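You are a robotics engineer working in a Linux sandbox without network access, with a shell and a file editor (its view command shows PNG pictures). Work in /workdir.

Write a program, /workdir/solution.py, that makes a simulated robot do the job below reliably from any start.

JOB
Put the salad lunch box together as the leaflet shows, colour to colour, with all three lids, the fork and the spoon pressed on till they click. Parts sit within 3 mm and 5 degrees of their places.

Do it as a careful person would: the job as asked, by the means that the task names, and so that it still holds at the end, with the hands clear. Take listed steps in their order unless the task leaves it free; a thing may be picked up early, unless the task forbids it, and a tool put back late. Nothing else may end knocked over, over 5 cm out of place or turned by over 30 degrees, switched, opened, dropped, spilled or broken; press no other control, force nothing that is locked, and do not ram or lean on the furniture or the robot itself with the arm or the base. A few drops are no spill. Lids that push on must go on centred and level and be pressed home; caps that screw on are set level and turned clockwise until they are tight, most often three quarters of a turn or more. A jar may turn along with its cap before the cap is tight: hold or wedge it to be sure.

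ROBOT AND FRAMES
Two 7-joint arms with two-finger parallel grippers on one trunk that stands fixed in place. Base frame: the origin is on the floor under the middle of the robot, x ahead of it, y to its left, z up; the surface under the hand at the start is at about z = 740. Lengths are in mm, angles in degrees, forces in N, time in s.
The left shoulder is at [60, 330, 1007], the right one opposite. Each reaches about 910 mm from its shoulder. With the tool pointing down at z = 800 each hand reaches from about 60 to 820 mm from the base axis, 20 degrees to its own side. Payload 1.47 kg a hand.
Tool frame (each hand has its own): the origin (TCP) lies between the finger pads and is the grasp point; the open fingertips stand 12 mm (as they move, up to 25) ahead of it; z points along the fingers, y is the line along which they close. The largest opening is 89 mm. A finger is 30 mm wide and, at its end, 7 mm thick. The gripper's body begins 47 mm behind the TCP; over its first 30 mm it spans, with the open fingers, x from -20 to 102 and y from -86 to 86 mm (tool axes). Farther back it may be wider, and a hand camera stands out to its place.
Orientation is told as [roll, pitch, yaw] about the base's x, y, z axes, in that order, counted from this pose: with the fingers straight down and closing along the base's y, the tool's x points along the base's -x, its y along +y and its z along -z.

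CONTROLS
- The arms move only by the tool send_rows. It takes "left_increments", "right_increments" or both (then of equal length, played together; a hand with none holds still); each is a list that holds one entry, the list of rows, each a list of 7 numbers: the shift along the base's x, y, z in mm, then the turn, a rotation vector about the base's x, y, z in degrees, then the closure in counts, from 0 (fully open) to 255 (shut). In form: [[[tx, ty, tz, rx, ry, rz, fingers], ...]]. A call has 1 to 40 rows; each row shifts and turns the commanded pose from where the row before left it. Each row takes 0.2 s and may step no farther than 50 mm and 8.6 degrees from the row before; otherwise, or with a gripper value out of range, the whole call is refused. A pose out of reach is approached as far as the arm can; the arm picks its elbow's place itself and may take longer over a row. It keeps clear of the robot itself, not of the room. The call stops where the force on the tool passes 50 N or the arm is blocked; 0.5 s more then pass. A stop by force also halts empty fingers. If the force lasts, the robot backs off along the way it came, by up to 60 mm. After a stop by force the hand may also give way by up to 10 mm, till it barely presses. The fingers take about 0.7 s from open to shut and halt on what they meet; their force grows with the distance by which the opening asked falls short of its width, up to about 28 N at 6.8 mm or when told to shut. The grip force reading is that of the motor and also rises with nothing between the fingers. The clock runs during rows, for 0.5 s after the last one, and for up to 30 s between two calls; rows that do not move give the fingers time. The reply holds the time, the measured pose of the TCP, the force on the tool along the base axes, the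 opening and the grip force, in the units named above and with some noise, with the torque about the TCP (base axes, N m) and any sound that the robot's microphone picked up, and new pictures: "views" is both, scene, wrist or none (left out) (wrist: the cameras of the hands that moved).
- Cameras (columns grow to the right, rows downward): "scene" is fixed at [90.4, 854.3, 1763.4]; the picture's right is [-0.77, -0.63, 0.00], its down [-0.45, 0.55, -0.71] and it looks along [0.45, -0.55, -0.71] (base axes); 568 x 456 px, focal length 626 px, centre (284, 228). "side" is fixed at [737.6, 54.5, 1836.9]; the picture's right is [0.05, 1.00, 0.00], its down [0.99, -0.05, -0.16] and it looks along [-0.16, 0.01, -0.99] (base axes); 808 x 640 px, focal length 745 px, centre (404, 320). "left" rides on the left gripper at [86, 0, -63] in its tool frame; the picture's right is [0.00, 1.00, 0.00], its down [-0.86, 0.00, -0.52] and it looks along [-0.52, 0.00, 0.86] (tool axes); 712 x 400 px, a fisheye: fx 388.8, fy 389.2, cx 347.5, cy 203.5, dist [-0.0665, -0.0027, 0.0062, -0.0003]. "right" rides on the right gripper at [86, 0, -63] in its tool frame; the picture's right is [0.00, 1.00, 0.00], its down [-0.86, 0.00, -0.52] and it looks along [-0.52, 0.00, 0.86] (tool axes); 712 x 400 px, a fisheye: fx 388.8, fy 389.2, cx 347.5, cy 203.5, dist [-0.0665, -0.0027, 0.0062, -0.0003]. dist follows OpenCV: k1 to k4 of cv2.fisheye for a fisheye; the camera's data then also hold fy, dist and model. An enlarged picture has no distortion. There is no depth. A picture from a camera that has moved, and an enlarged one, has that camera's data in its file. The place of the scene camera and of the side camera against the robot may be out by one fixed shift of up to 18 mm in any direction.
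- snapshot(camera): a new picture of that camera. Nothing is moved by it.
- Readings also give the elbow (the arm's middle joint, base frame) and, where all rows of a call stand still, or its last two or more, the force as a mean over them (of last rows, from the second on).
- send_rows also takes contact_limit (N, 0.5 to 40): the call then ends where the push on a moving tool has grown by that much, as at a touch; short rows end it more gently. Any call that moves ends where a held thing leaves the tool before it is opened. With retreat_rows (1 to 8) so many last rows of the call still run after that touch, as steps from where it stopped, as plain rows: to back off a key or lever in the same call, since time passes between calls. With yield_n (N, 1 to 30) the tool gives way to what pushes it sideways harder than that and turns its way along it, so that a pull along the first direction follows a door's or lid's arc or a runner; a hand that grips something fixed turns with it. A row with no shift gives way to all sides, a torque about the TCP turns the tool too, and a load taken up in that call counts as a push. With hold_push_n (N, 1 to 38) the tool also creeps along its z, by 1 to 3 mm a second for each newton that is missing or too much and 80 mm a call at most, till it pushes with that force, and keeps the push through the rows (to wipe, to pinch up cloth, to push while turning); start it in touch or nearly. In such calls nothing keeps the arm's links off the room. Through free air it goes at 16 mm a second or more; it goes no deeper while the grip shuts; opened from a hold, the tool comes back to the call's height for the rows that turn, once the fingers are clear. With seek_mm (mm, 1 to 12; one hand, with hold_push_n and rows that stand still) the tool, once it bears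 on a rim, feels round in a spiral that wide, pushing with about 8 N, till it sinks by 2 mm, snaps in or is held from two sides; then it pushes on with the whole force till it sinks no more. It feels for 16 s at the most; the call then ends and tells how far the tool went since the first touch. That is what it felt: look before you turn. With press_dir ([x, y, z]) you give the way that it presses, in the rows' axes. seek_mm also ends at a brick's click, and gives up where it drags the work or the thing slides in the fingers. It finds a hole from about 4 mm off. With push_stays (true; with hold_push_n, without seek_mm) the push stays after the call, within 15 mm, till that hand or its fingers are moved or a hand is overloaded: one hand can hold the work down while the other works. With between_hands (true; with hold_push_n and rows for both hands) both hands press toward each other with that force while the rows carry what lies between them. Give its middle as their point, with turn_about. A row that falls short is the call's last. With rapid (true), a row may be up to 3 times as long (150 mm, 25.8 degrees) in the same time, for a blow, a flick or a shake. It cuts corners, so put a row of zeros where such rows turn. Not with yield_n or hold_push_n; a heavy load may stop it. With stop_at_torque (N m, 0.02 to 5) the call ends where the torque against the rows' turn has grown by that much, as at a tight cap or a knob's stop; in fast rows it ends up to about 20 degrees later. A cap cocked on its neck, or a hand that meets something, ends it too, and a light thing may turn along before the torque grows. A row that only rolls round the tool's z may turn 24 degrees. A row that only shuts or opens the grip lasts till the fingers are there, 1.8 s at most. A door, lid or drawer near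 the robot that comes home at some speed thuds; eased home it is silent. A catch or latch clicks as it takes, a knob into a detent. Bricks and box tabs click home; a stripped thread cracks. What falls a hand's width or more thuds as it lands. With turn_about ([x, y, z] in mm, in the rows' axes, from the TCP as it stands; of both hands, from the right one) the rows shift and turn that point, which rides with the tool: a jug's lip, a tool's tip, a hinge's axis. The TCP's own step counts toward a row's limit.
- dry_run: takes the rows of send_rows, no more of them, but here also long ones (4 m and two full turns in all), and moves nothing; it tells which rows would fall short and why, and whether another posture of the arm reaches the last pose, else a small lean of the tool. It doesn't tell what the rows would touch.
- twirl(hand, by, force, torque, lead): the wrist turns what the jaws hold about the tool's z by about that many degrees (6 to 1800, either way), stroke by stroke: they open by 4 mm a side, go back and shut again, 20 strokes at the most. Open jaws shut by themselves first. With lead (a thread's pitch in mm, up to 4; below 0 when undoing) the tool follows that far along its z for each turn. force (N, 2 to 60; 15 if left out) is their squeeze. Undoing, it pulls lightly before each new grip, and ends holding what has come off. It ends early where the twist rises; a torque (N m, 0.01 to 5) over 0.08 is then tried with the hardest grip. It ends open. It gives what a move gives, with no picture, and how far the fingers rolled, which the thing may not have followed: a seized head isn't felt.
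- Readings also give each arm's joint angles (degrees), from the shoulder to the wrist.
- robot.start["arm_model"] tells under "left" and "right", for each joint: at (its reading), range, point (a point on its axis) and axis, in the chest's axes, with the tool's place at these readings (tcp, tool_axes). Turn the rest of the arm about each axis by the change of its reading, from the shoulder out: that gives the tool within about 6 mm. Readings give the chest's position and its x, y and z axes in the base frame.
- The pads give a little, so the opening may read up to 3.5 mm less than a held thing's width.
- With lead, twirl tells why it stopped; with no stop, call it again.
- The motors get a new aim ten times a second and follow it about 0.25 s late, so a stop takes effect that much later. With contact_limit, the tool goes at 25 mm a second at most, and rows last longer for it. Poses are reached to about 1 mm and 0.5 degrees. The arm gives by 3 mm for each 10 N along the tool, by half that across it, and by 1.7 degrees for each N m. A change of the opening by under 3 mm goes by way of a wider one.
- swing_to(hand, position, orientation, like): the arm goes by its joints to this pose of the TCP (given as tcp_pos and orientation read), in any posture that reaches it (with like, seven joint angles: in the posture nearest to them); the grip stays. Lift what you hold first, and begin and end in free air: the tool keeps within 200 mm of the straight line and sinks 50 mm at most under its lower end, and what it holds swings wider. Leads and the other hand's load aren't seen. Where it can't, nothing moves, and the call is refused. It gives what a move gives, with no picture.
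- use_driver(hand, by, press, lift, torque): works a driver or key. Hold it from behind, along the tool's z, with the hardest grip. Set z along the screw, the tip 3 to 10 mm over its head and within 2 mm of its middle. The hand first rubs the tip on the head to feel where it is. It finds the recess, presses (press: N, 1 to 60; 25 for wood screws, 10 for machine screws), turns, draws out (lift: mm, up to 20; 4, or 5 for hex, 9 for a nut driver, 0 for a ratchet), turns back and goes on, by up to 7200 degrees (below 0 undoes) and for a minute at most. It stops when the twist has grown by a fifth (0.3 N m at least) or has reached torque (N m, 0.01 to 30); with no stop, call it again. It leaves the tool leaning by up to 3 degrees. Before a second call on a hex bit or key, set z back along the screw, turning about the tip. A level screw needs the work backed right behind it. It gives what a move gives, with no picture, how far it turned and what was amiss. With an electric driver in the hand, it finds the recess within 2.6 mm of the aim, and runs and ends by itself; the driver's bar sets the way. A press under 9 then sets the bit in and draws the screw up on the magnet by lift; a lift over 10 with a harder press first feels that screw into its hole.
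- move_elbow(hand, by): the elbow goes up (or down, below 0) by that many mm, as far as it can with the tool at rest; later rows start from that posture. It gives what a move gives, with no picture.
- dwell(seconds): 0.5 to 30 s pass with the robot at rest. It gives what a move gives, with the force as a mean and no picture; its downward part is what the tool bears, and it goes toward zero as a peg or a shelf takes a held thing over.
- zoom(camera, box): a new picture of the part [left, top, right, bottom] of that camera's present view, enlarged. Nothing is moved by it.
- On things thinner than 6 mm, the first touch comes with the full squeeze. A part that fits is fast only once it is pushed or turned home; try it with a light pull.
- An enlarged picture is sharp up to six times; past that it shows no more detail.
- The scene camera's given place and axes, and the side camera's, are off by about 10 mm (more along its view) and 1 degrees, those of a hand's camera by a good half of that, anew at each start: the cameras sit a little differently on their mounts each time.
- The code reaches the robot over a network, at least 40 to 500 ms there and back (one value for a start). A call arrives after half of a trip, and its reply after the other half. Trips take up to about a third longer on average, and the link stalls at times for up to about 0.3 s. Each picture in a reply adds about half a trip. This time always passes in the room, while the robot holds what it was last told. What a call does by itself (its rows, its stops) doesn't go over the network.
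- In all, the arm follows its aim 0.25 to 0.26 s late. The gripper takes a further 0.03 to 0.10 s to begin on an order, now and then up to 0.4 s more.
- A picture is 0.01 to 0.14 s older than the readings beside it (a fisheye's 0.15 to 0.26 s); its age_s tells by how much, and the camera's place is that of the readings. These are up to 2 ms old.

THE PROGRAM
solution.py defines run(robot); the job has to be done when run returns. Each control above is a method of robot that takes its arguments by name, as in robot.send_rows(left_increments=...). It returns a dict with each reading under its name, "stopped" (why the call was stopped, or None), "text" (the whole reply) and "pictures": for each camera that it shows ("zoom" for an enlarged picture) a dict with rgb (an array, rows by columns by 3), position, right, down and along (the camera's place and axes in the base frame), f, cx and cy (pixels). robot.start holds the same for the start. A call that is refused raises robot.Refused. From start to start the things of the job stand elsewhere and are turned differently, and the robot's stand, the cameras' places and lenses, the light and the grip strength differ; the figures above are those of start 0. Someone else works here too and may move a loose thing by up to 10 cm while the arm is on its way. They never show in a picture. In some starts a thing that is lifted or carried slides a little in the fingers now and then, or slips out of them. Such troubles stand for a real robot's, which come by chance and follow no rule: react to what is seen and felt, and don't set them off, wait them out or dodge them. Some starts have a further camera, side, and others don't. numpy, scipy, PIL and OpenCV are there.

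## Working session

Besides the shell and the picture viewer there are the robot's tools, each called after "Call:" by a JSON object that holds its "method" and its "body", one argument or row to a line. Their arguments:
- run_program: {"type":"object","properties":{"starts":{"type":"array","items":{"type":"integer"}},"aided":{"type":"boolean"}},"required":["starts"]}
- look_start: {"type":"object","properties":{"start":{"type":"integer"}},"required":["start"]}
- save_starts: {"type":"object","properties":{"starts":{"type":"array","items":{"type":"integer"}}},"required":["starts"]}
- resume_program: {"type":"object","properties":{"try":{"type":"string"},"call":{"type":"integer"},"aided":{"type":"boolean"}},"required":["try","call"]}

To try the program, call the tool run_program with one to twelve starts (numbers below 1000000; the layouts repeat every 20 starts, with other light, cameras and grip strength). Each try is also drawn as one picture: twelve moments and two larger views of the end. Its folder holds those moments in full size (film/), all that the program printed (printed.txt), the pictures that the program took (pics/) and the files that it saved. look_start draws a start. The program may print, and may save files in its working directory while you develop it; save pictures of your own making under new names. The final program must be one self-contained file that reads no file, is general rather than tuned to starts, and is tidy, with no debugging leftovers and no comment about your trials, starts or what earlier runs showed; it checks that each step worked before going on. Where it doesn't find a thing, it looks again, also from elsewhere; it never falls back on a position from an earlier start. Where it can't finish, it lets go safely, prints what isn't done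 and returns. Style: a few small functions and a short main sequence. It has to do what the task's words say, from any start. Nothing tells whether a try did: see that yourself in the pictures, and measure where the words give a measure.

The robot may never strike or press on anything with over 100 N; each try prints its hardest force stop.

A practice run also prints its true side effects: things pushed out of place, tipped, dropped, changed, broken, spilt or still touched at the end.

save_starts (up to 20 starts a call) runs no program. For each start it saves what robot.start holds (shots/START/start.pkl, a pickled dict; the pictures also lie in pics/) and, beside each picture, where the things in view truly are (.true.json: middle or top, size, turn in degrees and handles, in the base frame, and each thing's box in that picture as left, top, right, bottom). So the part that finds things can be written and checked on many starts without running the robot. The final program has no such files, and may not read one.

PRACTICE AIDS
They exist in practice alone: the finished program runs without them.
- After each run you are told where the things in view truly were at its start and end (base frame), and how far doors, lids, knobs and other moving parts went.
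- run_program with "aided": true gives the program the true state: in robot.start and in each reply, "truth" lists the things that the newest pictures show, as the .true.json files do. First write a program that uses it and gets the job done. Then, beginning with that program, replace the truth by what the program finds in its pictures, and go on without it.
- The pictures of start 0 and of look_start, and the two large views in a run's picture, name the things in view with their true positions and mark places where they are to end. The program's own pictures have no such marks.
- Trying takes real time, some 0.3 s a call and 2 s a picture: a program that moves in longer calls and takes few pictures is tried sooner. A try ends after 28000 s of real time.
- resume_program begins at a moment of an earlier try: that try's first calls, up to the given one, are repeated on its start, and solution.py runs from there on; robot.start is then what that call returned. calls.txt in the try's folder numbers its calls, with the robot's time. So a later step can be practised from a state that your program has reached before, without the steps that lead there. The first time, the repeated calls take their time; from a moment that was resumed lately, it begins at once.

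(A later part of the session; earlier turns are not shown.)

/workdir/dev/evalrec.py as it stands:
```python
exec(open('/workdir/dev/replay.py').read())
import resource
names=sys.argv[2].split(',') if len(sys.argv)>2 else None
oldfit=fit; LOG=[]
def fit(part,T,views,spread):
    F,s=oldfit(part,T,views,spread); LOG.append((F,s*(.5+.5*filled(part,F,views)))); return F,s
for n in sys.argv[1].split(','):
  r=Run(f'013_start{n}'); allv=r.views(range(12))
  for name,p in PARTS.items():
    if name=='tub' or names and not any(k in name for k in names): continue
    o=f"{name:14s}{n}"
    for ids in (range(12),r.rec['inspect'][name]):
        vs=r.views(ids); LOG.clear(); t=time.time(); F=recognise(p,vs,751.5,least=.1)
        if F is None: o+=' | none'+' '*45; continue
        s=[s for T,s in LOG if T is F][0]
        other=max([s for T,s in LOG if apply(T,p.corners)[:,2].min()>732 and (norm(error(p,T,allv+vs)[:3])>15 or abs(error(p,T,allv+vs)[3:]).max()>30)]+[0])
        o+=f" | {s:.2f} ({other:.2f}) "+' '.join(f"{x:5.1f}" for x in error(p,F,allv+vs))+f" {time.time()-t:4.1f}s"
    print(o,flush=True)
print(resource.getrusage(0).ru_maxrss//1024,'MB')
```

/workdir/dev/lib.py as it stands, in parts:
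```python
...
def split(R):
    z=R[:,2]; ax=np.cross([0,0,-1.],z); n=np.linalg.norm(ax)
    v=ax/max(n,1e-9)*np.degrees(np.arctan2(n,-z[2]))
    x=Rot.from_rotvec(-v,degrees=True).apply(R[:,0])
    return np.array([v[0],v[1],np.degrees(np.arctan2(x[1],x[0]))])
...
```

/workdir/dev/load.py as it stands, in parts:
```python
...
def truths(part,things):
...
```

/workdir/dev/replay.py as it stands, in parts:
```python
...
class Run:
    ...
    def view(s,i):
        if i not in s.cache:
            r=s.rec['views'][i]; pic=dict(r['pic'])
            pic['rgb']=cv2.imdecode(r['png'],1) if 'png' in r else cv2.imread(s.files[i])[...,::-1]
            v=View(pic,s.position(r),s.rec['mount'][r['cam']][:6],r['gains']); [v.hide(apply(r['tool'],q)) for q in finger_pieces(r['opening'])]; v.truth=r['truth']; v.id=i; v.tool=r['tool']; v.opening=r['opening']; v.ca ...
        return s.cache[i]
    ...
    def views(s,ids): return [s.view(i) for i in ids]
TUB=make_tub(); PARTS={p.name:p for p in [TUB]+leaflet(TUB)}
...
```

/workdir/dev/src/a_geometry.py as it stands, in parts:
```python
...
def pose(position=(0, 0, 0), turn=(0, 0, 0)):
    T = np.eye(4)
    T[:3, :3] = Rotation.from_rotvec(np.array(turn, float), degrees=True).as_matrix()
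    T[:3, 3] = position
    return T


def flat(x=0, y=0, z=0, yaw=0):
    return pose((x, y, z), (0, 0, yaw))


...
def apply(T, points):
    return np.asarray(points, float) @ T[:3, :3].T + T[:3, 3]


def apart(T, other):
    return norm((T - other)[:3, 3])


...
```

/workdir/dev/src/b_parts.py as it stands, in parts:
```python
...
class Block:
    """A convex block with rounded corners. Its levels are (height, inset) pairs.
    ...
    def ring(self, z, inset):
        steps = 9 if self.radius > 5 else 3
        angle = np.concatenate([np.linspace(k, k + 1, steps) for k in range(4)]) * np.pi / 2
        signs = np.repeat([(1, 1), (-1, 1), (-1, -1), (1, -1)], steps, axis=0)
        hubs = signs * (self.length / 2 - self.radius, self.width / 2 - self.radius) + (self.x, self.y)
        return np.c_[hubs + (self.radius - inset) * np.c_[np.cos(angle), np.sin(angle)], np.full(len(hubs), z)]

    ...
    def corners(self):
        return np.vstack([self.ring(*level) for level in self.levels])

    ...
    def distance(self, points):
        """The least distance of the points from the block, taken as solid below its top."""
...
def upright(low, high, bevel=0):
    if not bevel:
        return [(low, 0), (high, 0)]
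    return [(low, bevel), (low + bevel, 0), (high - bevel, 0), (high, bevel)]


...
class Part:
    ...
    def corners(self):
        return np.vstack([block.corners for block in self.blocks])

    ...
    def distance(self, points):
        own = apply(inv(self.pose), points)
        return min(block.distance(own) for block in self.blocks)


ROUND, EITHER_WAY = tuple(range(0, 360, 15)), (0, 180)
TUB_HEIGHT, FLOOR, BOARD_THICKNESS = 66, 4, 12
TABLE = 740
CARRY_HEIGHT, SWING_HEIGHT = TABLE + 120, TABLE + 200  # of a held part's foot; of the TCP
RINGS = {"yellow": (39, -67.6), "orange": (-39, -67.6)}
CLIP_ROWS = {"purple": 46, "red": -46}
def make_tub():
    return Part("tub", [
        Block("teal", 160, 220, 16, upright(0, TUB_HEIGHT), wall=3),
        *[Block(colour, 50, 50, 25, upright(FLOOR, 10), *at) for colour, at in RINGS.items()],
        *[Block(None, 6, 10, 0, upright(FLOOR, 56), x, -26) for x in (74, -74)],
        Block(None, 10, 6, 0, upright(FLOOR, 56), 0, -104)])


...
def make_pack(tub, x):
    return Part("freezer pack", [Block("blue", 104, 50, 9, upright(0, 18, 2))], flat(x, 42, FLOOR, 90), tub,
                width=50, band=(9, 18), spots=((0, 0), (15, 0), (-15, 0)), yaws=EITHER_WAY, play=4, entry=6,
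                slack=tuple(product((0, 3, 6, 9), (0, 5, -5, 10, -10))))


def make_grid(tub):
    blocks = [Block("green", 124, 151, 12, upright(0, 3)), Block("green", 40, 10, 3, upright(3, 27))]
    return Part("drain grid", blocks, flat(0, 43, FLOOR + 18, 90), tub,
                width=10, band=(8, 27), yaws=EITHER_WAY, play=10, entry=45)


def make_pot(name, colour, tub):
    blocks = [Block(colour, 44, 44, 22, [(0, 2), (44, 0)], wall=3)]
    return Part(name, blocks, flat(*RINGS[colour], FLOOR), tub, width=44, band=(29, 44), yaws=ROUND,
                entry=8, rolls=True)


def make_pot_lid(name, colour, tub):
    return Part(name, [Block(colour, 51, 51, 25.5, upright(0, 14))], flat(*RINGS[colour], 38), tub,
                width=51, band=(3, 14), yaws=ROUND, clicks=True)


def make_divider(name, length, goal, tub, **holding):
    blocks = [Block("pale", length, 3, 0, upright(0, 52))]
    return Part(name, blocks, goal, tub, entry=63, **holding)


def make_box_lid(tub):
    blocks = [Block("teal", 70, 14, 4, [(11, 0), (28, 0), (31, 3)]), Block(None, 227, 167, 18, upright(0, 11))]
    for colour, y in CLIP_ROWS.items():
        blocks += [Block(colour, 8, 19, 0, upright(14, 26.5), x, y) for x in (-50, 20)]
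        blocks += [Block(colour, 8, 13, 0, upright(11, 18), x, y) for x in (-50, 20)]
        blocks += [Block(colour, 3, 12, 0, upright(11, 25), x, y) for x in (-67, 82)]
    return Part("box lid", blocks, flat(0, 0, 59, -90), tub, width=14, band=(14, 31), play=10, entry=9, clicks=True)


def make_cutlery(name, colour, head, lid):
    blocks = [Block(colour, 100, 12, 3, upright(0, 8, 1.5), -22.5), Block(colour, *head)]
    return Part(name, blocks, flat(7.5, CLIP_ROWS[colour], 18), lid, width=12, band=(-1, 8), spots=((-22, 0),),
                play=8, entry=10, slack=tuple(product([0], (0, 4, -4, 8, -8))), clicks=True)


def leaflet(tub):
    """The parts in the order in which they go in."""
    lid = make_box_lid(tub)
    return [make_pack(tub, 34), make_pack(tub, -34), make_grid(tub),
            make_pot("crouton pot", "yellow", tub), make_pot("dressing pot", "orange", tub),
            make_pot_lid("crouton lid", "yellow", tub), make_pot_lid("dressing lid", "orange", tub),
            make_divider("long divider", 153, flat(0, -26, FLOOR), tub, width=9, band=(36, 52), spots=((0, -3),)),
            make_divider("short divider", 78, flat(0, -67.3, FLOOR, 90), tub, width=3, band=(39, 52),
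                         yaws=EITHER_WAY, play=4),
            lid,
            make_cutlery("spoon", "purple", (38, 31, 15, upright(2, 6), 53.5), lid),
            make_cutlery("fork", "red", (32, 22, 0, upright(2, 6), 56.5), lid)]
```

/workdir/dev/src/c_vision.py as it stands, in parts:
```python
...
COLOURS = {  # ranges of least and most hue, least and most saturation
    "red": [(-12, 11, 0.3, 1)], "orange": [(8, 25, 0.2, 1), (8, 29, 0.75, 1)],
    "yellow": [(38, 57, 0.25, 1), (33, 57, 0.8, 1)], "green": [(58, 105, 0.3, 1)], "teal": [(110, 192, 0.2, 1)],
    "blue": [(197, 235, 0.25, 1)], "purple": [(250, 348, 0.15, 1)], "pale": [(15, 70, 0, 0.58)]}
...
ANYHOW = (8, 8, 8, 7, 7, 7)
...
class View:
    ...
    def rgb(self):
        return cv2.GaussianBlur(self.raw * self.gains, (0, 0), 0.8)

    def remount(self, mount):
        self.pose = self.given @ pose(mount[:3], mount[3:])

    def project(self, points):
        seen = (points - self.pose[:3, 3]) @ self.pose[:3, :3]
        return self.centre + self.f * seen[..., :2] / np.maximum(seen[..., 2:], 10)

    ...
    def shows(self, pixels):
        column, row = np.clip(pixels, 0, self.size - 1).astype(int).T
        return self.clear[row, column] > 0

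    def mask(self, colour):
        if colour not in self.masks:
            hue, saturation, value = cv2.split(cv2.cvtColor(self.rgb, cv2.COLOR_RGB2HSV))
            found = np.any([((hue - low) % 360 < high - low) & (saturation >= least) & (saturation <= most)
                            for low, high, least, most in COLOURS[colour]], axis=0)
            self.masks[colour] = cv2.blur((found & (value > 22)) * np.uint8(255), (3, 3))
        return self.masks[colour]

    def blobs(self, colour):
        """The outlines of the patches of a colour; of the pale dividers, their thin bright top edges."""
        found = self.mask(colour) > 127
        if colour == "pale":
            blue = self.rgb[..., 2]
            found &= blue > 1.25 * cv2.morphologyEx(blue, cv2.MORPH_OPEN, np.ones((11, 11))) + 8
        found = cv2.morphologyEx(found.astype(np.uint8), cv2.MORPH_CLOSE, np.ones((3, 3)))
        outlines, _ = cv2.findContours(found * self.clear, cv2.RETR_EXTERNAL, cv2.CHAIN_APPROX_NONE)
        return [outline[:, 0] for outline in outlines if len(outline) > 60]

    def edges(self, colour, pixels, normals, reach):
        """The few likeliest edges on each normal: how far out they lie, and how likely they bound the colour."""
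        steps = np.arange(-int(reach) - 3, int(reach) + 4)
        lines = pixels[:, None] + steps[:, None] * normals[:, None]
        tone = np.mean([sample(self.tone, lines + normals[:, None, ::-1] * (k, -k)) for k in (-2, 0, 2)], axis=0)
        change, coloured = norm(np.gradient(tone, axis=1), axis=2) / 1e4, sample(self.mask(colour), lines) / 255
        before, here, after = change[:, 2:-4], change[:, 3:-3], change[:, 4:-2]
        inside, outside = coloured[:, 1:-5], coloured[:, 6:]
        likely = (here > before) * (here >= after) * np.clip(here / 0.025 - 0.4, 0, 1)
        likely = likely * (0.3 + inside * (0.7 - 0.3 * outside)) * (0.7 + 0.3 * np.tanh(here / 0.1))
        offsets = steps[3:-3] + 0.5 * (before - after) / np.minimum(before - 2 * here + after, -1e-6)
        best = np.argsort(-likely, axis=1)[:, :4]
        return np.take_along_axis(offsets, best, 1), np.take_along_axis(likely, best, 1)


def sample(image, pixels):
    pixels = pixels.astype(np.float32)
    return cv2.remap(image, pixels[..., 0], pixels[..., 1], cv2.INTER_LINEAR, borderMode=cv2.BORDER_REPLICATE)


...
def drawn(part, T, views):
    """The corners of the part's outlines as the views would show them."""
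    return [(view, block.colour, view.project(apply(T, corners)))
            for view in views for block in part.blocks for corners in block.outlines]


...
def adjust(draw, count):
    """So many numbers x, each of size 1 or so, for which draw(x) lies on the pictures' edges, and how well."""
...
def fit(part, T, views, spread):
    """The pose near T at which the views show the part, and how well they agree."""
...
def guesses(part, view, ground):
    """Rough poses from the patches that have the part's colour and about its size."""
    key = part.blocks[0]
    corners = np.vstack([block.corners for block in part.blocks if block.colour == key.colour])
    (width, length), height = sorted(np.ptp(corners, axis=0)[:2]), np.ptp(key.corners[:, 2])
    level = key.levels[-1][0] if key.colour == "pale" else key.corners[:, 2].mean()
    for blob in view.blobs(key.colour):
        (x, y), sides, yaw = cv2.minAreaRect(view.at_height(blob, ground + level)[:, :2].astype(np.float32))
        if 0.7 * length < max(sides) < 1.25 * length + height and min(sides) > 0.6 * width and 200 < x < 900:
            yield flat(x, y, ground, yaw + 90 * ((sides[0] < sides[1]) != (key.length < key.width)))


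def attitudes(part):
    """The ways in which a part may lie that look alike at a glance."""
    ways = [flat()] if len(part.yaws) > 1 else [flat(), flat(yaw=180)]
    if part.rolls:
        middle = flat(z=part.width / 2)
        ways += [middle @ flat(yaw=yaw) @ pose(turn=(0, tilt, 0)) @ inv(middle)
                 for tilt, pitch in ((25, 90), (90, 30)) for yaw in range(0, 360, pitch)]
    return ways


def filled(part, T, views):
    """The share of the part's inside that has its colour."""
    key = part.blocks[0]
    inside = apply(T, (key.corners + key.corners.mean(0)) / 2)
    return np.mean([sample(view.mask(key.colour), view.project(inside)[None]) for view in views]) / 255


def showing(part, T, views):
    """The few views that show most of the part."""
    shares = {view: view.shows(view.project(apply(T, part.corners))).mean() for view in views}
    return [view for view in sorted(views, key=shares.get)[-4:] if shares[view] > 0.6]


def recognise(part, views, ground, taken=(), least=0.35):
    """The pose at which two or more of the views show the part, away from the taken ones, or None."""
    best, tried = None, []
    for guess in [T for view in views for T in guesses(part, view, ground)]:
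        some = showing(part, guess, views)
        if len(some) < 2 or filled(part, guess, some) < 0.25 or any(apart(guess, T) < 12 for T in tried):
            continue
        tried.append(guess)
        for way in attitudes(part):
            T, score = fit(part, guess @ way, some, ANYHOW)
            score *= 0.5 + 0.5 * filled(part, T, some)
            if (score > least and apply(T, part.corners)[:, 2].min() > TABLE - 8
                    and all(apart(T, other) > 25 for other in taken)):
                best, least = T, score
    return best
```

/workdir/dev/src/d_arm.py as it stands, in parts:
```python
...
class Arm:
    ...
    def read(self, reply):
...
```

View /tmp/m.png

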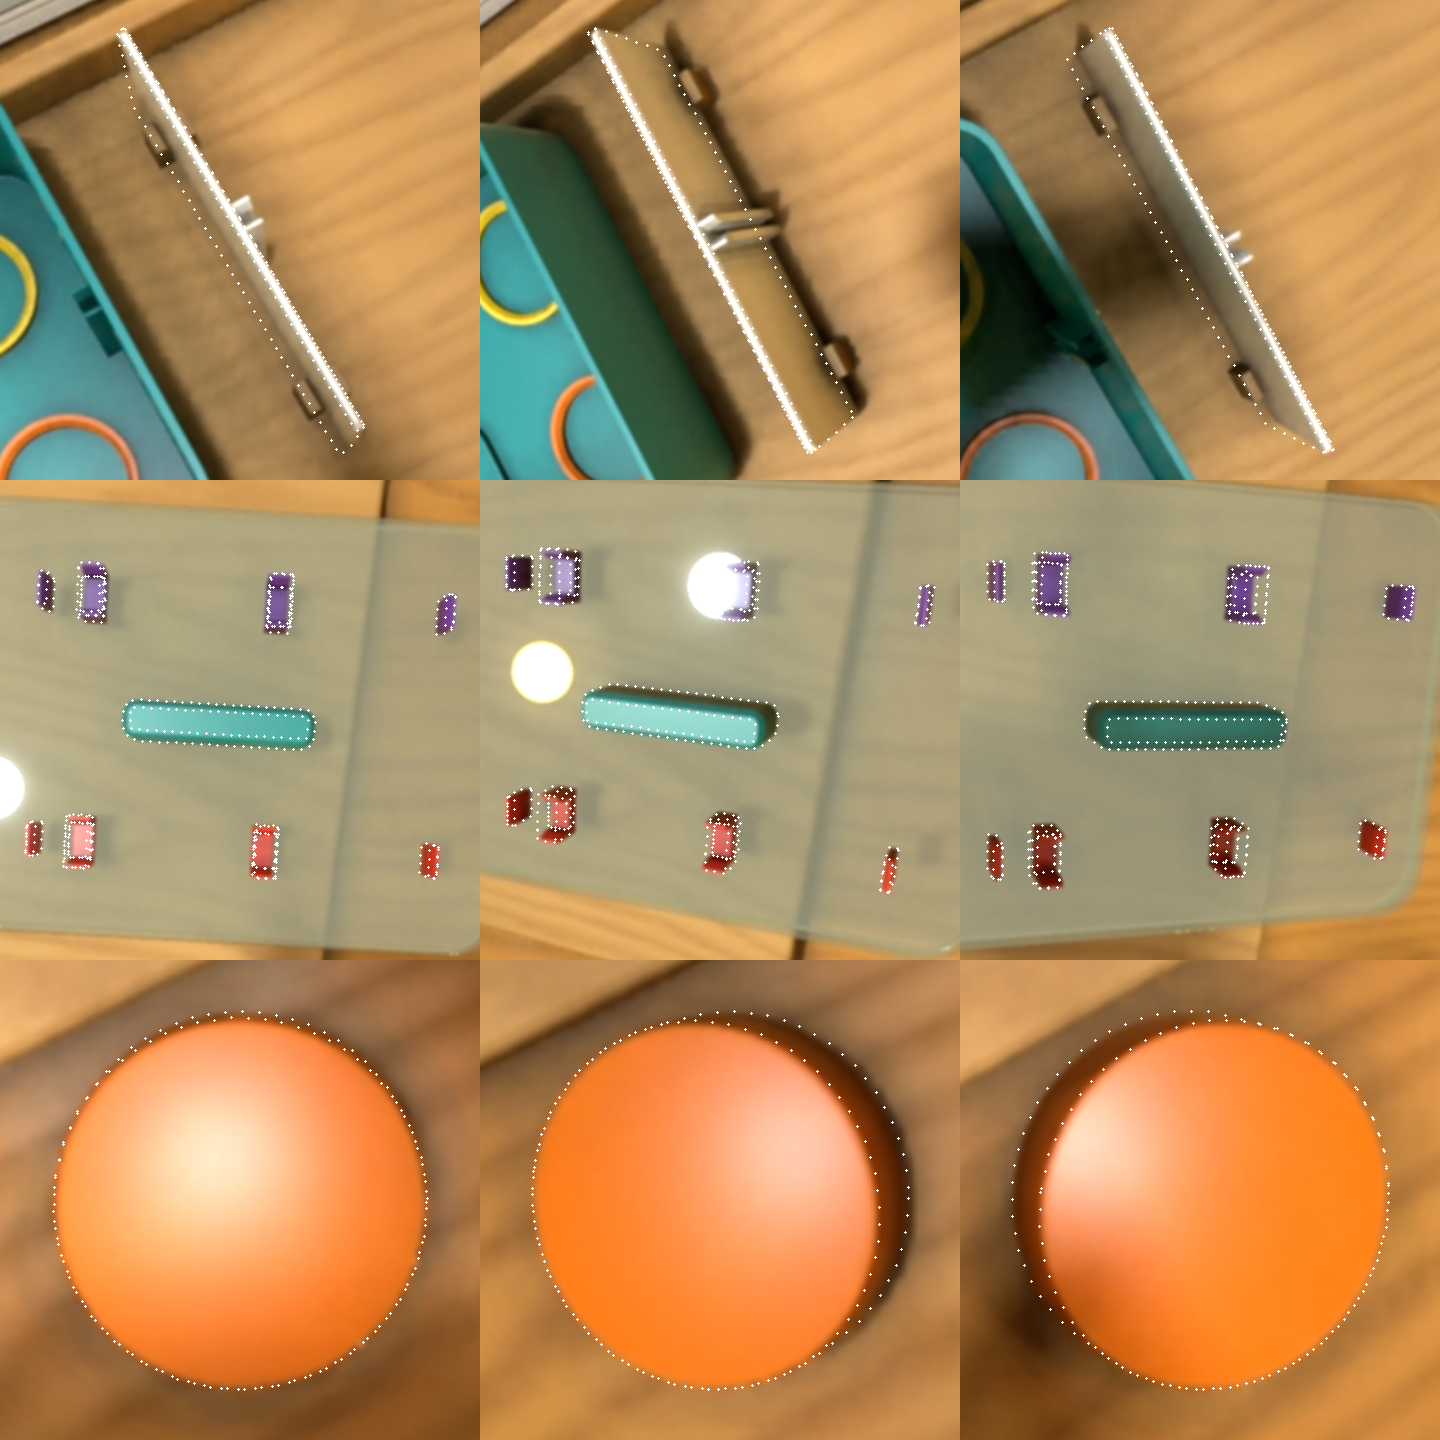

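```bash
cd /workdir/dev; cat > dims.py <<'EOF'
exec(open('/workdir/dev/replay.py').read())
R=[Run(f'013_start{n}') for n in (25,27,30,31,33,36,39)]
def tr(r,p): return truths(p,sum([v['truth'] for v in r.rec['views']],[]))
def tubm(q): return Part('tub',[Block('teal',q[0],q[1],q[2],[(0,q[8]),(q[3],0)],wall=q[4])]+[Block(c,q[5],q[5],q[5]/2,upright(4,q[6]),s*q[9],q[10],wall=q[7]) for c,s in (('yellow',1),('orange',-1))])
if sys.argv[1]=='tub':
  for r in R:
    T=tr(r,TUB)[0][0]; vs=r.views(range(12,24)); q0=np.array([160,220,16,66,3,50,10,2.5,0,39,-67.6]); sp=np.r_[[7,7,9,.8,.8,.8]*2,1,1,1,.3,np.ones(11)*.7]
    def draw(x):
        x=x*sp
        for v in vs: v.remount(x[:6] if v.cam=='left' else x[6:12])
        return drawn(tubm(q0+x[16:]),T@flat(*x[12:16]),vs)
    x,s=adjust(draw,len(sp)); x=x*sp; print(round(s,2),x[12:16],q0+x[16:]); r.rec['mount']=dict(left=x[:6],right=x[6:12]); pickle.dump(r.rec,open(r.dir+'/rec.pkl','wb')); r.cache={}
def dims(name,make,q0,sig=.7,ps=(.5,.5,.05,.01,.01,.5)):
    out=[]
    for r in R:
        p=PARTS[name]; vs=r.views(r.rec['inspect'][name]); T,tilt=min(tr(r,p),key=lambda t:norm(vs[0].project(t[0][:3,3])-356))
        if tilt>3: continue
        sp=np.r_[ps,np.ones(len(q0))*sig]
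        x,s=adjust(lambda x:drawn(Part(name,make(q0+(x*sp)[6:])),T@pose(*(x*sp)[:6].reshape(2,3)),vs),len(sp)); out.append(np.r_[s,(x*sp)[:3],q0+(x*sp)[6:]]); r.cache={}
    print(name,np.mean(out,0),'\n   sd',np.std(out,0))
if sys.argv[1]=='parts':
  for c,n in (('orange','dressing'),('yellow','crouton')):
    dims(n+' lid',lambda q:[Block(c,q[0],q[0],q[0]/2,[(0,q[2]),(q[1],0)])],[50.5,14,0])
    dims(n+' pot',lambda q:[Block(c,q[0],q[0],q[0]/2,[(0,q[2]),(q[1],0)],wall=q[3])],[44,44,2,3])
  dims('freezer pack',lambda q:[Block('blue',q[0],q[1],q[2],[(0,q[4]),(2,0),(q[3]-2,0),(q[3],q[5])])],[104,50,9,18,1.5,1.5])
  dims('drain grid',lambda q:[Block('green',q[0],q[1],q[2],upright(0,q[3])),Block('green',q[4],q[5],3,upright(3,q[6]))],[124,151,12,3,40,10,27])
  dims('long divider',lambda q:[Block('pale',q[0],q[1],0,upright(0,q[2]))]+[Block('pale',q[3],q[4],0,upright(0,q[5]),s*q[6],-1.5-q[4]/2) for s in (1,-1)],[153,3,52,2.5,6,50,3.5],ps=(.7,1,.05,2,.01,.5))
  dims('short divider',lambda q:[Block('pale',q[0],q[1],0,upright(0,q[2]))],[78,3,52],ps=(.7,1,.05,2,.01,.5))
  dims('spoon',lambda q:[Block('purple',q[0],q[1],3,upright(0,q[2],q[3]),-72.5+q[0]/2),Block('purple',q[4],q[5],q[6],upright(q[7],q[8]),72.5-q[4]/2)],[100,12,8,1.5,38,31,15,2,6],1)
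  dims('fork',lambda q:[Block('red',q[0],q[1],3,upright(0,q[2],q[3]),-72.5+q[0]/2),Block('red',q[4],q[5],0,upright(q[7],q[8]),72.5-q[4]/2)],[100,12,8,1.5,32,22,15,2,6],1)
  def lid(q):
    b=[Block('teal',q[0],q[1],4,[(q[2],0),(q[3],0)])]
    for c,y in CLIP_ROWS.items():
        y=np.sign(y)*q[4]
        b+=[Block(c,q[5],q[6],0,upright(q[7],q[8]),x,y+s*q[9]) for x in q[10:12] for s in (1,-1)]+[Block(c,q[5],q[12],0,upright(q[2],q[13]),x,y) for x in q[10:12]]+[Block(c,q[14],q[15],0,upright(q[2],q[16]),x,y) for x in q[17:19]]
    return b
  dims('box lid',lid,[70,14,11,29,46,8,3,14,26.5,8,-50,20,13,18,3,12,25,-67,82],1)
EOF
export OMP_NUM_THREADS=1; python3 dims.py tub; python3 dims.py parts
```

```text
0.66 [-0.13 -0.62 -0.38 -0.05] [159.92 220.    16.01  65.78   2.91  50.3    9.83   2.31   0.04  38.98 -67.55]
0.67 [-0.35 -0.28 -0.52  0.02] [159.9  219.95  16.03  65.75   2.86  50.24   9.8    2.26   0.05  39.   -67.53]
0.69 [-0.04 -0.34 -0.39 -0.06] [159.89 220.02  16.03  65.83   2.84  50.23   9.78   2.24   0.05  39.   -67.55]
0.68 [-0.21 -0.1  -0.45 -0.1 ] [159.88 220.02  16.03  65.79   2.84  50.28   9.8    2.27   0.06  39.01 -67.52]
0.66 [-0.05 -0.2  -0.38 -0.02] [159.9  219.99  16.    65.78   2.85  50.25   9.81   2.29   0.03  39.   -67.54]
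0.67 [-0.15 -0.44 -0.53 -0.02] [159.99 219.98  16.02  65.8    2.87  50.23   9.8    2.24   0.03  39.01 -67.54]
0.67 [-0.05  0.02 -0.39 -0.01] [160.01 219.98  16.02  65.89   2.84  50.22   9.74   2.23   0.05  39.04 -67.56]
dressing lid [ 0.8   0.    0.06 -0.   50.44 13.42 -0.21] 
   sd [0.02 0.23 0.15 0.   0.13 0.16 0.06]
dressing pot [ 0.74 -0.02  0.13 -0.   44.21 43.82  2.38  3.29] 
   sd [0.04 0.11 0.18 0.   0.07 0.16 0.11 0.08]
crouton lid [ 0.84 -0.04  0.11 -0.   50.48 13.35 -0.07] 
   sd [0.02 0.21 0.21 0.   0.06 0.14 0.06]
crouton pot [ 0.78 -0.06  0.03 -0.   44.25 43.77  2.35  3.27] 
   sd [0.02 0.17 0.24 0.   0.04 0.18 0.07 0.04]
freezer pack [  0.71   0.03  -0.3   -0.   103.76  49.73   8.86  17.27   1.5    1.03] 
   sd [0.04 0.06 0.2  0.   0.24 0.28 0.05 0.96 0.   0.49]
drain grid [  0.8   -0.03  -0.13  -0.   123.51 150.5   12.32   2.94  40.04   9.94  26.85] 
   sd [0.01 0.11 0.13 0.   0.05 0.09 0.01 0.12 0.07 0.09 0.13]
long divider [  0.58  -0.15  -0.68  -0.   152.96   2.46  51.71   2.62   6.11  50.01   3.66] 
   sd [0.01 0.1  0.24 0.   0.03 0.11 0.17 0.05 0.06 0.03 0.1 ]
short divider [ 0.56 -0.15  0.01 -0.   78.14  2.45 51.45] 
   sd [0.03 0.03 0.22 0.   0.03 0.08 0.2 ]
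spoon [ 0.72 -0.21 -0.23  0.   99.79 11.41  7.69  0.57 38.13 30.45 15.69  2.16  6.1 ] 
   sd [0.03 0.08 0.14 0.   0.26 0.3  0.28 0.25 0.07 0.03 0.05 0.03 0.07]
fork [ 0.63 -0.17 -0.09 -0.   99.66 11.73  7.82  0.95 31.84 20.94 15.    2.16  5.6 ] 
   sd [0.01 0.06 0.16 0.   0.16 0.74 0.33 0.46 0.1  0.14 0.   0.04 0.09]
box lid [  0.62   0.06   0.04  -0.    69.72  13.69  11.11  28.42  45.98   7.59   2.61  13.96  25.93   7.81 -49.06  19.15  12.49  17.45   2.58  11.75  24.69 -66.99  82.06] 
   sd [0.01 0.18 0.29 0.   0.04 0.11 0.08 0.17 0.08 0.09 0.04 0.03 0.08 0.05 0.13 0.08 0.08 0.11 0.09 0.04 0.07 0.17 0.15]
```

```bash
cd /workdir/dev; python3 - <<'EOF'
p='/workdir/dev/src/b_parts.py'; s=open(p).read()
s=s.replace("(39, -67.6)","(39, -67.5)").replace("(-39, -67.6)","(-39, -67.5)")
s=s.replace("Block(colour, 50, 50, 25, upright(FLOOR, 10), *at)","Block(colour, 50.2, 50.2, 25.1, upright(FLOOR, 10), *at, wall=2.3)")
s=s.replace('Block("blue", 104, 50, 9, upright(0, 18, 2))','Block("blue", 104, 50, 9, upright(0, 18, 1.5))')
s=s.replace('Block("green", 124, 151, 12,','Block("green", 123.6, 150.6, 12,')
s=s.replace('Block(colour, 44, 44, 22, [(0, 2), (44, 0)], wall=3)','Block(colour, 44.2, 44.2, 22.1, [(0, 2.4), (44, 0)], wall=3.3)')
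s=s.replace('Block(colour, 51, 51, 25.5, upright(0, 14))','Block(colour, 50.5, 50.5, 25.25, upright(0, 13.6))').replace('width=51, band','width=50.5, band')
s=s.replace('''def make_divider(name, length, goal, tub, **holding):
    blocks = [Block("pale", length, 3, 0, upright(0, 52))]
''','''def make_divider(name, length, goal, tub, ribs=(), **holding):
    blocks = [Block("pale", length, 2.5, 0, upright(0, 52))]
    blocks += [Block("pale", 2.6, 6, 0, upright(0, 50), x, -4.2) for x in ribs]
''').replace('''tub, width=9, band=(36, 52), spots=((0, -3),)),''','''tub, ribs=(3.6, -3.6),
                         width=8.5, band=(36, 52), spots=((0, -3),)),''').replace("tub, width=3, band=(39, 52)","tub, width=2.5, band=(39, 52)")
a=s.index('    blocks = [Block("teal", 70'); b=s.index('    return Part("box lid"')
s=s[:a]+'''    blocks = [Block("teal", 70, 14, 4, upright(11, 29)), Block(None, 227, 167, 18, upright(0, 11))]
    for colour, y in CLIP_ROWS.items():
        blocks += [Block(colour, 7.6, 2.6, 0, upright(14, 26.2), x, y + jaw) for x in (-49, 19) for jaw in (7.8, -7.8)]
        blocks += [Block(colour, 7.6, 12.5, 0, upright(11, 17.7), x, y) for x in (-49, 19)]
        blocks += [Block(colour, 2.6, 11.8, 0, upright(11, 25), x, y) for x in (-67, 82)]
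'''+s[b:]
s=s.replace("Block(colour, 100, 12, 3, upright(0, 8, 1.5), -22.5)","Block(colour, 100, 11.7, 3, upright(0, 8, 0.8), -22.5)").replace("(38, 31, 15, upright","(38, 30.5, 15.2, upright").replace("(32, 22, 0, upright","(32, 21, 0, upright")
open(p,'w').write(s)

p='/workdir/dev/src/c_vision.py'; s=open(p).read()
a=s.index('    def mask(self'); b=s.index('    def edges(')
s=s[:a]+'''    def mask(self, colour):
        if colour not in self.masks:
            hue, saturation, value = cv2.split(cv2.cvtColor(self.rgb, cv2.COLOR_RGB2HSV))
            found = np.any([((hue - low) % 360 < high - low) & (saturation >= least) & (saturation <= most)
                            for low, high, least, most in COLOURS[colour]], axis=0)
            self.masks[colour] = cv2.blur((found & (value > 22)) * np.uint8(255), (3, 3))
        return self.masks[colour]

    @cached_property
    def ridges(self):
        blue = self.rgb[..., 2]
        return blue > 1.25 * cv2.morphologyEx(blue, cv2.MORPH_OPEN, np.ones([int(self.f / 45)] * 2)) + 8

    def patches(self, colour):
        """Where the colour is; of the pale dividers, only their thin bright top edges."""
        found = (self.mask(colour) > 127) & (self.ridges if colour == "pale" else True)
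        return cv2.morphologyEx(found * self.clear, cv2.MORPH_CLOSE, np.ones((3, 3)))

'''+s[b:]
a=s.index('    for blob in view.blobs'); b=s.index('        (x, y), sides, yaw')
s=s[:a]+'''    blobs, _ = cv2.findContours(view.patches(key.colour), cv2.RETR_EXTERNAL, cv2.CHAIN_APPROX_NONE)
    for blob in [blob[:, 0] for blob in blobs if len(blob) > 60]:
'''+s[b:]
a=s.index('def attitudes(')
s=s[:a]+'''def attitudes(part):
    """The ways in which a part may lie that look alike at a glance."""
    ways = [(0, 0)] if len(part.yaws) > 1 else [(0, 0), (180, 0)]
    if part.yaws == ROUND:
        ways += [(yaw, 20) for yaw in range(0, 360, 90)]
    if part.rolls:
        ways += [(yaw, 90) for yaw in range(0, 360, 30)]
    middle = flat(z=part.corners[:, 2].mean())
    return [middle @ flat(yaw=yaw) @ pose(turn=(0, tilt, 0)) @ inv(middle) for yaw, tilt in ways]


def filled(part, T, views):
    """The share of the border of the part's top that has its colour."""
    key = part.blocks[0]
    top = key.ring(*key.levels[-1])
    border = apply(T, 0.92 * top + 0.08 * top.mean(0))
    return np.mean([sample(view.patches(key.colour), view.project(border)[None]) for view in views])


def showing(part, T, views):
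    """The few views that show most of the part."""
    shares = {view: view.shows(view.project(apply(T, part.corners))).mean() for view in views}
    return [view for view in sorted(views, key=shares.get)[-4:] if shares[view] > 0.6]


def sightings(part, views, ground):
    """The poses at which two or more of the views may show the part, each with a score."""
    tried = []
    for guess in [T for view in views for T in guesses(part, view, ground)]:
        some = showing(part, guess, views)
        if len(some) > 1 and all(apart(guess, T) > 12 for T in tried):
            tried.append(guess)
            for way in attitudes(part):
                T, score = fit(part, guess @ way, some, ANYHOW)
                if apply(T, part.corners)[:, 2].min() > TABLE - 8:
                    yield score * (0.4 + 0.6 * filled(part, T, some)), T


def recognise(part, views, ground, others=(), least=0.3):
    """The likeliest pose of the part that does not lie within another thing, or None."""
    middle = [part.corners.mean(0)]
    free = [(score, T) for score, T in sightings(part, views, ground)
            if all(thing.distance(apply(T, middle)) > 5 for thing in others)]
    return max(free + [(least, None)], key=lambda sighting: sighting[0])[1]

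'''
open(p,'w').write(s)
p='/workdir/dev/evalrec.py'; s=open(p).read()
s=s.replace("(.5+.5*","(.4+.6*").replace("F=recognise(p,vs,751.5,least=.1)","F=p.pose=recognise(p,vs,751.5,[PARTS['long divider']]*(name=='short divider'),least=.1)")
open(p,'w').write(s)
EOF
export OMP_NUM_THREADS=1 OPENBLAS_NUM_THREADS=1; K=divider,box,dressing; (python3 evalrec.py 25,27,30,31 $K > /tmp/a.txt & python3 evalrec.py 33,36,39 $K > /tmp/b.txt; wait); sort /tmp/a.txt /tmp/b.txt
```

```text
293 MB
295 MB
box lid       25 | 0.63 (0.21)  -0.7  -0.7  -2.0  -0.5   0.8  2.2s | 0.61 (0.19)  -0.4  -0.5  -1.7  -0.5   0.2  0.7s
box lid       27 | 0.66 (0.20)  -0.4  -0.6  -1.3  -0.2   0.8  0.9s | 0.64 (0.20)  -0.3  -0.5  -0.8  -0.2   0.4  0.6s
box lid       30 | 0.68 (0.21)  -0.4  -0.3  -1.3   0.1   0.3  1.9s | 0.64 (0.19)  -0.3  -0.3  -1.0   0.1   0.3  0.6s
box lid       31 | none                                              | 0.61 (0.18)  -0.5  -0.1  -1.1  -0.4   0.2  0.7s
box lid       33 | 0.70 (0.22)  -0.4  -0.1  -0.3  -0.0   0.4  1.3s | 0.64 (0.19)  -0.2  -0.3  -1.1  -0.1   0.2  0.6s
box lid       36 | 0.63 (0.19)  -0.5  -0.5  -1.5   0.0   0.6  2.3s | 0.60 (0.18)  -0.3  -0.3  -1.7   0.0   0.5  0.6s
box lid       39 | 0.69 (0.22)  -0.3  -0.1  -0.7   0.4   0.5  1.3s | 0.64 (0.19)  -0.4  -0.0  -1.1   0.4   0.1  0.6s
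dressing lid  25 | 0.80 (0.46)  -0.9  -0.1  -1.2   0.0   0.5  1.4s | 0.82 (0.25)  -0.4  -0.2  -0.7   0.0   0.9  0.6s
dressing lid  27 | 0.82 (0.57)  -0.4  -0.3  -0.8   0.0   0.8  1.1s | 0.83 (0.32)  -0.4  -0.1  -0.3   0.0   1.3  0.6s
dressing lid  30 | 0.83 (0.53)  -0.2  -0.1   0.2   0.0   1.2  0.9s | 0.78 (0.00)   0.1  -0.2  -0.2   0.0   0.7  0.3s
dressing lid  31 | 0.76 (0.59)  -0.3   0.4  -0.2   0.0   1.3  1.9s | 0.83 (0.00)  -0.3   0.1  -0.3   0.0   1.4  0.3s
dressing lid  33 | 0.84 (0.43)  -0.1  -0.1  -0.1   0.0   0.9  1.1s | 0.79 (0.00)  -0.0  -0.0  -0.6   0.0   0.5  0.3s
dressing lid  36 | 0.81 (0.64)   0.3  -0.3  -0.2   0.0   0.4  1.2s | 0.82 (0.30)  -0.0  -0.4  -0.5   0.0   0.4  0.6s
dressing lid  39 | 0.86 (0.62)   0.0  -0.1  -0.6   0.0   1.3  1.4s | 0.83 (0.28)  -0.0  -0.0  -0.5   0.0   1.0  0.6s
dressing pot  25 | 0.72 (0.25)  -0.4   0.0  -0.4   0.0   0.8  7.3s | 0.73 (0.19)  -0.5  -0.1  -0.3   0.0   0.7  3.3s
dressing pot  27 | 0.73 (0.27)  -0.3  -0.4  -0.3   0.0   0.3  5.5s | 0.77 (0.23)  -0.4  -0.1   0.0   0.0   0.5  2.3s
dressing pot  30 | 0.74 (0.27)  -0.0  -0.3   0.5   0.0   0.3  3.5s | 0.78 (0.22)   0.2  -0.3  -0.1   0.0   0.2  1.1s
dressing pot  31 | 0.71 (0.22)  -0.1   0.2  -0.1   0.0   0.2  6.5s | 0.67 (0.18)  -0.1   0.2  -0.3   0.0   0.3  2.4s
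dressing pot  33 | 0.69 (0.29)   0.2  -0.4  -0.3   0.0   0.3  6.9s | 0.73 (0.22)   0.1   0.1  -0.4   0.0   0.1  2.4s
dressing pot  36 | 0.73 (0.28)  -0.2   0.1   0.0   0.0   0.9  5.3s | 0.75 (0.19)  -0.1  -0.2  -0.0   0.0   0.3  2.7s
dressing pot  39 | 0.54 (0.29)  -0.1  -0.3  -0.4   0.0   0.4  9.2s | 0.50 (0.24)  -0.3  -0.4  -0.4   0.0   0.1  3.4s
long divider  25 | 0.47 (0.44)  -0.5   0.2  -0.2  -0.0   0.3  1.5s | 0.60 (0.54)  -0.5   0.2  -0.2  -0.1   0.6  0.3s
long divider  27 | 0.58 (0.54)  -0.3  -0.3  -1.3   0.0   1.3  0.5s | 0.57 (0.53)  -0.5  -0.2  -0.1   0.1   2.1  0.2s
long divider  30 | 0.57 (0.53)  -0.6  -2.9  -0.5  -0.1   7.5  0.5s | 0.57 (0.51)  -0.1  -0.5  -0.5  -0.0   2.3  0.2s
long divider  31 | 0.60 (0.56)  -0.2   0.4  -0.5  -0.1   0.7  0.4s | 0.57 (0.52)  -0.3   0.5  -0.9  -0.1   0.7  0.3s
long divider  33 | 0.53 (0.48)  -0.1   0.2   0.2  -0.0   0.6  0.8s | 0.58 (0.53)  -0.1   0.1  -0.3  -0.1   0.7  0.3s
long divider  36 | 0.59 (0.54)  -0.4   0.2  -0.2  -0.0   0.7  0.7s | 0.58 (0.55)  -0.2  -0.5  -0.6   0.0   2.2  0.2s
long divider  39 | 0.64 (0.58)  -0.3   0.5  -0.5   0.0   0.4  0.7s | 0.57 (0.52)  -0.0   0.9  -0.1  -0.0   0.3  0.3s
short divider 25 | 0.57 (0.57)   0.1  -0.5  -2.3  -0.2   0.3  0.6s | 0.51 (0.00)   0.4  -0.6  -0.3  -0.1   0.8  0.1s
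short divider 27 | 0.54 (0.45)   0.1  -0.1  -1.8   0.1   1.2  0.1s | 0.52 (0.07)  -1.9  -0.2  -0.7   0.0   3.7  0.2s
short divider 30 | 0.60 (0.59)   0.0  -0.6  -0.7   0.0   0.3  0.3s | 0.60 (0.26)  -0.0  -0.2  -1.2  -0.1   0.1  0.2s
short divider 31 | 0.48 (0.29)   0.9  -0.8  -0.9  -0.0   1.7  0.3s | 0.51 (0.17)  -1.5  -0.1  -0.9  -0.0   2.8  0.4s
short divider 33 | 0.58 (0.56)   4.4  -0.5  -0.8  -0.0   9.2  0.4s | 0.54 (0.22)  -0.2  -0.3  -0.6  -0.0   0.4  0.3s
short divider 36 | 0.62 (0.60)  -0.2  -0.5  -0.8   0.0   0.1  0.6s | 0.42 (0.25)   0.7  -0.4  -1.3  -0.0   1.8  0.4s
short divider 39 | 0.58 (0.67)   0.3  -0.1  -0.9   0.1   0.4  0.5s | 0.45 (0.17)   0.2  -0.2  -1.0   0.0   0.4  0.3s
```

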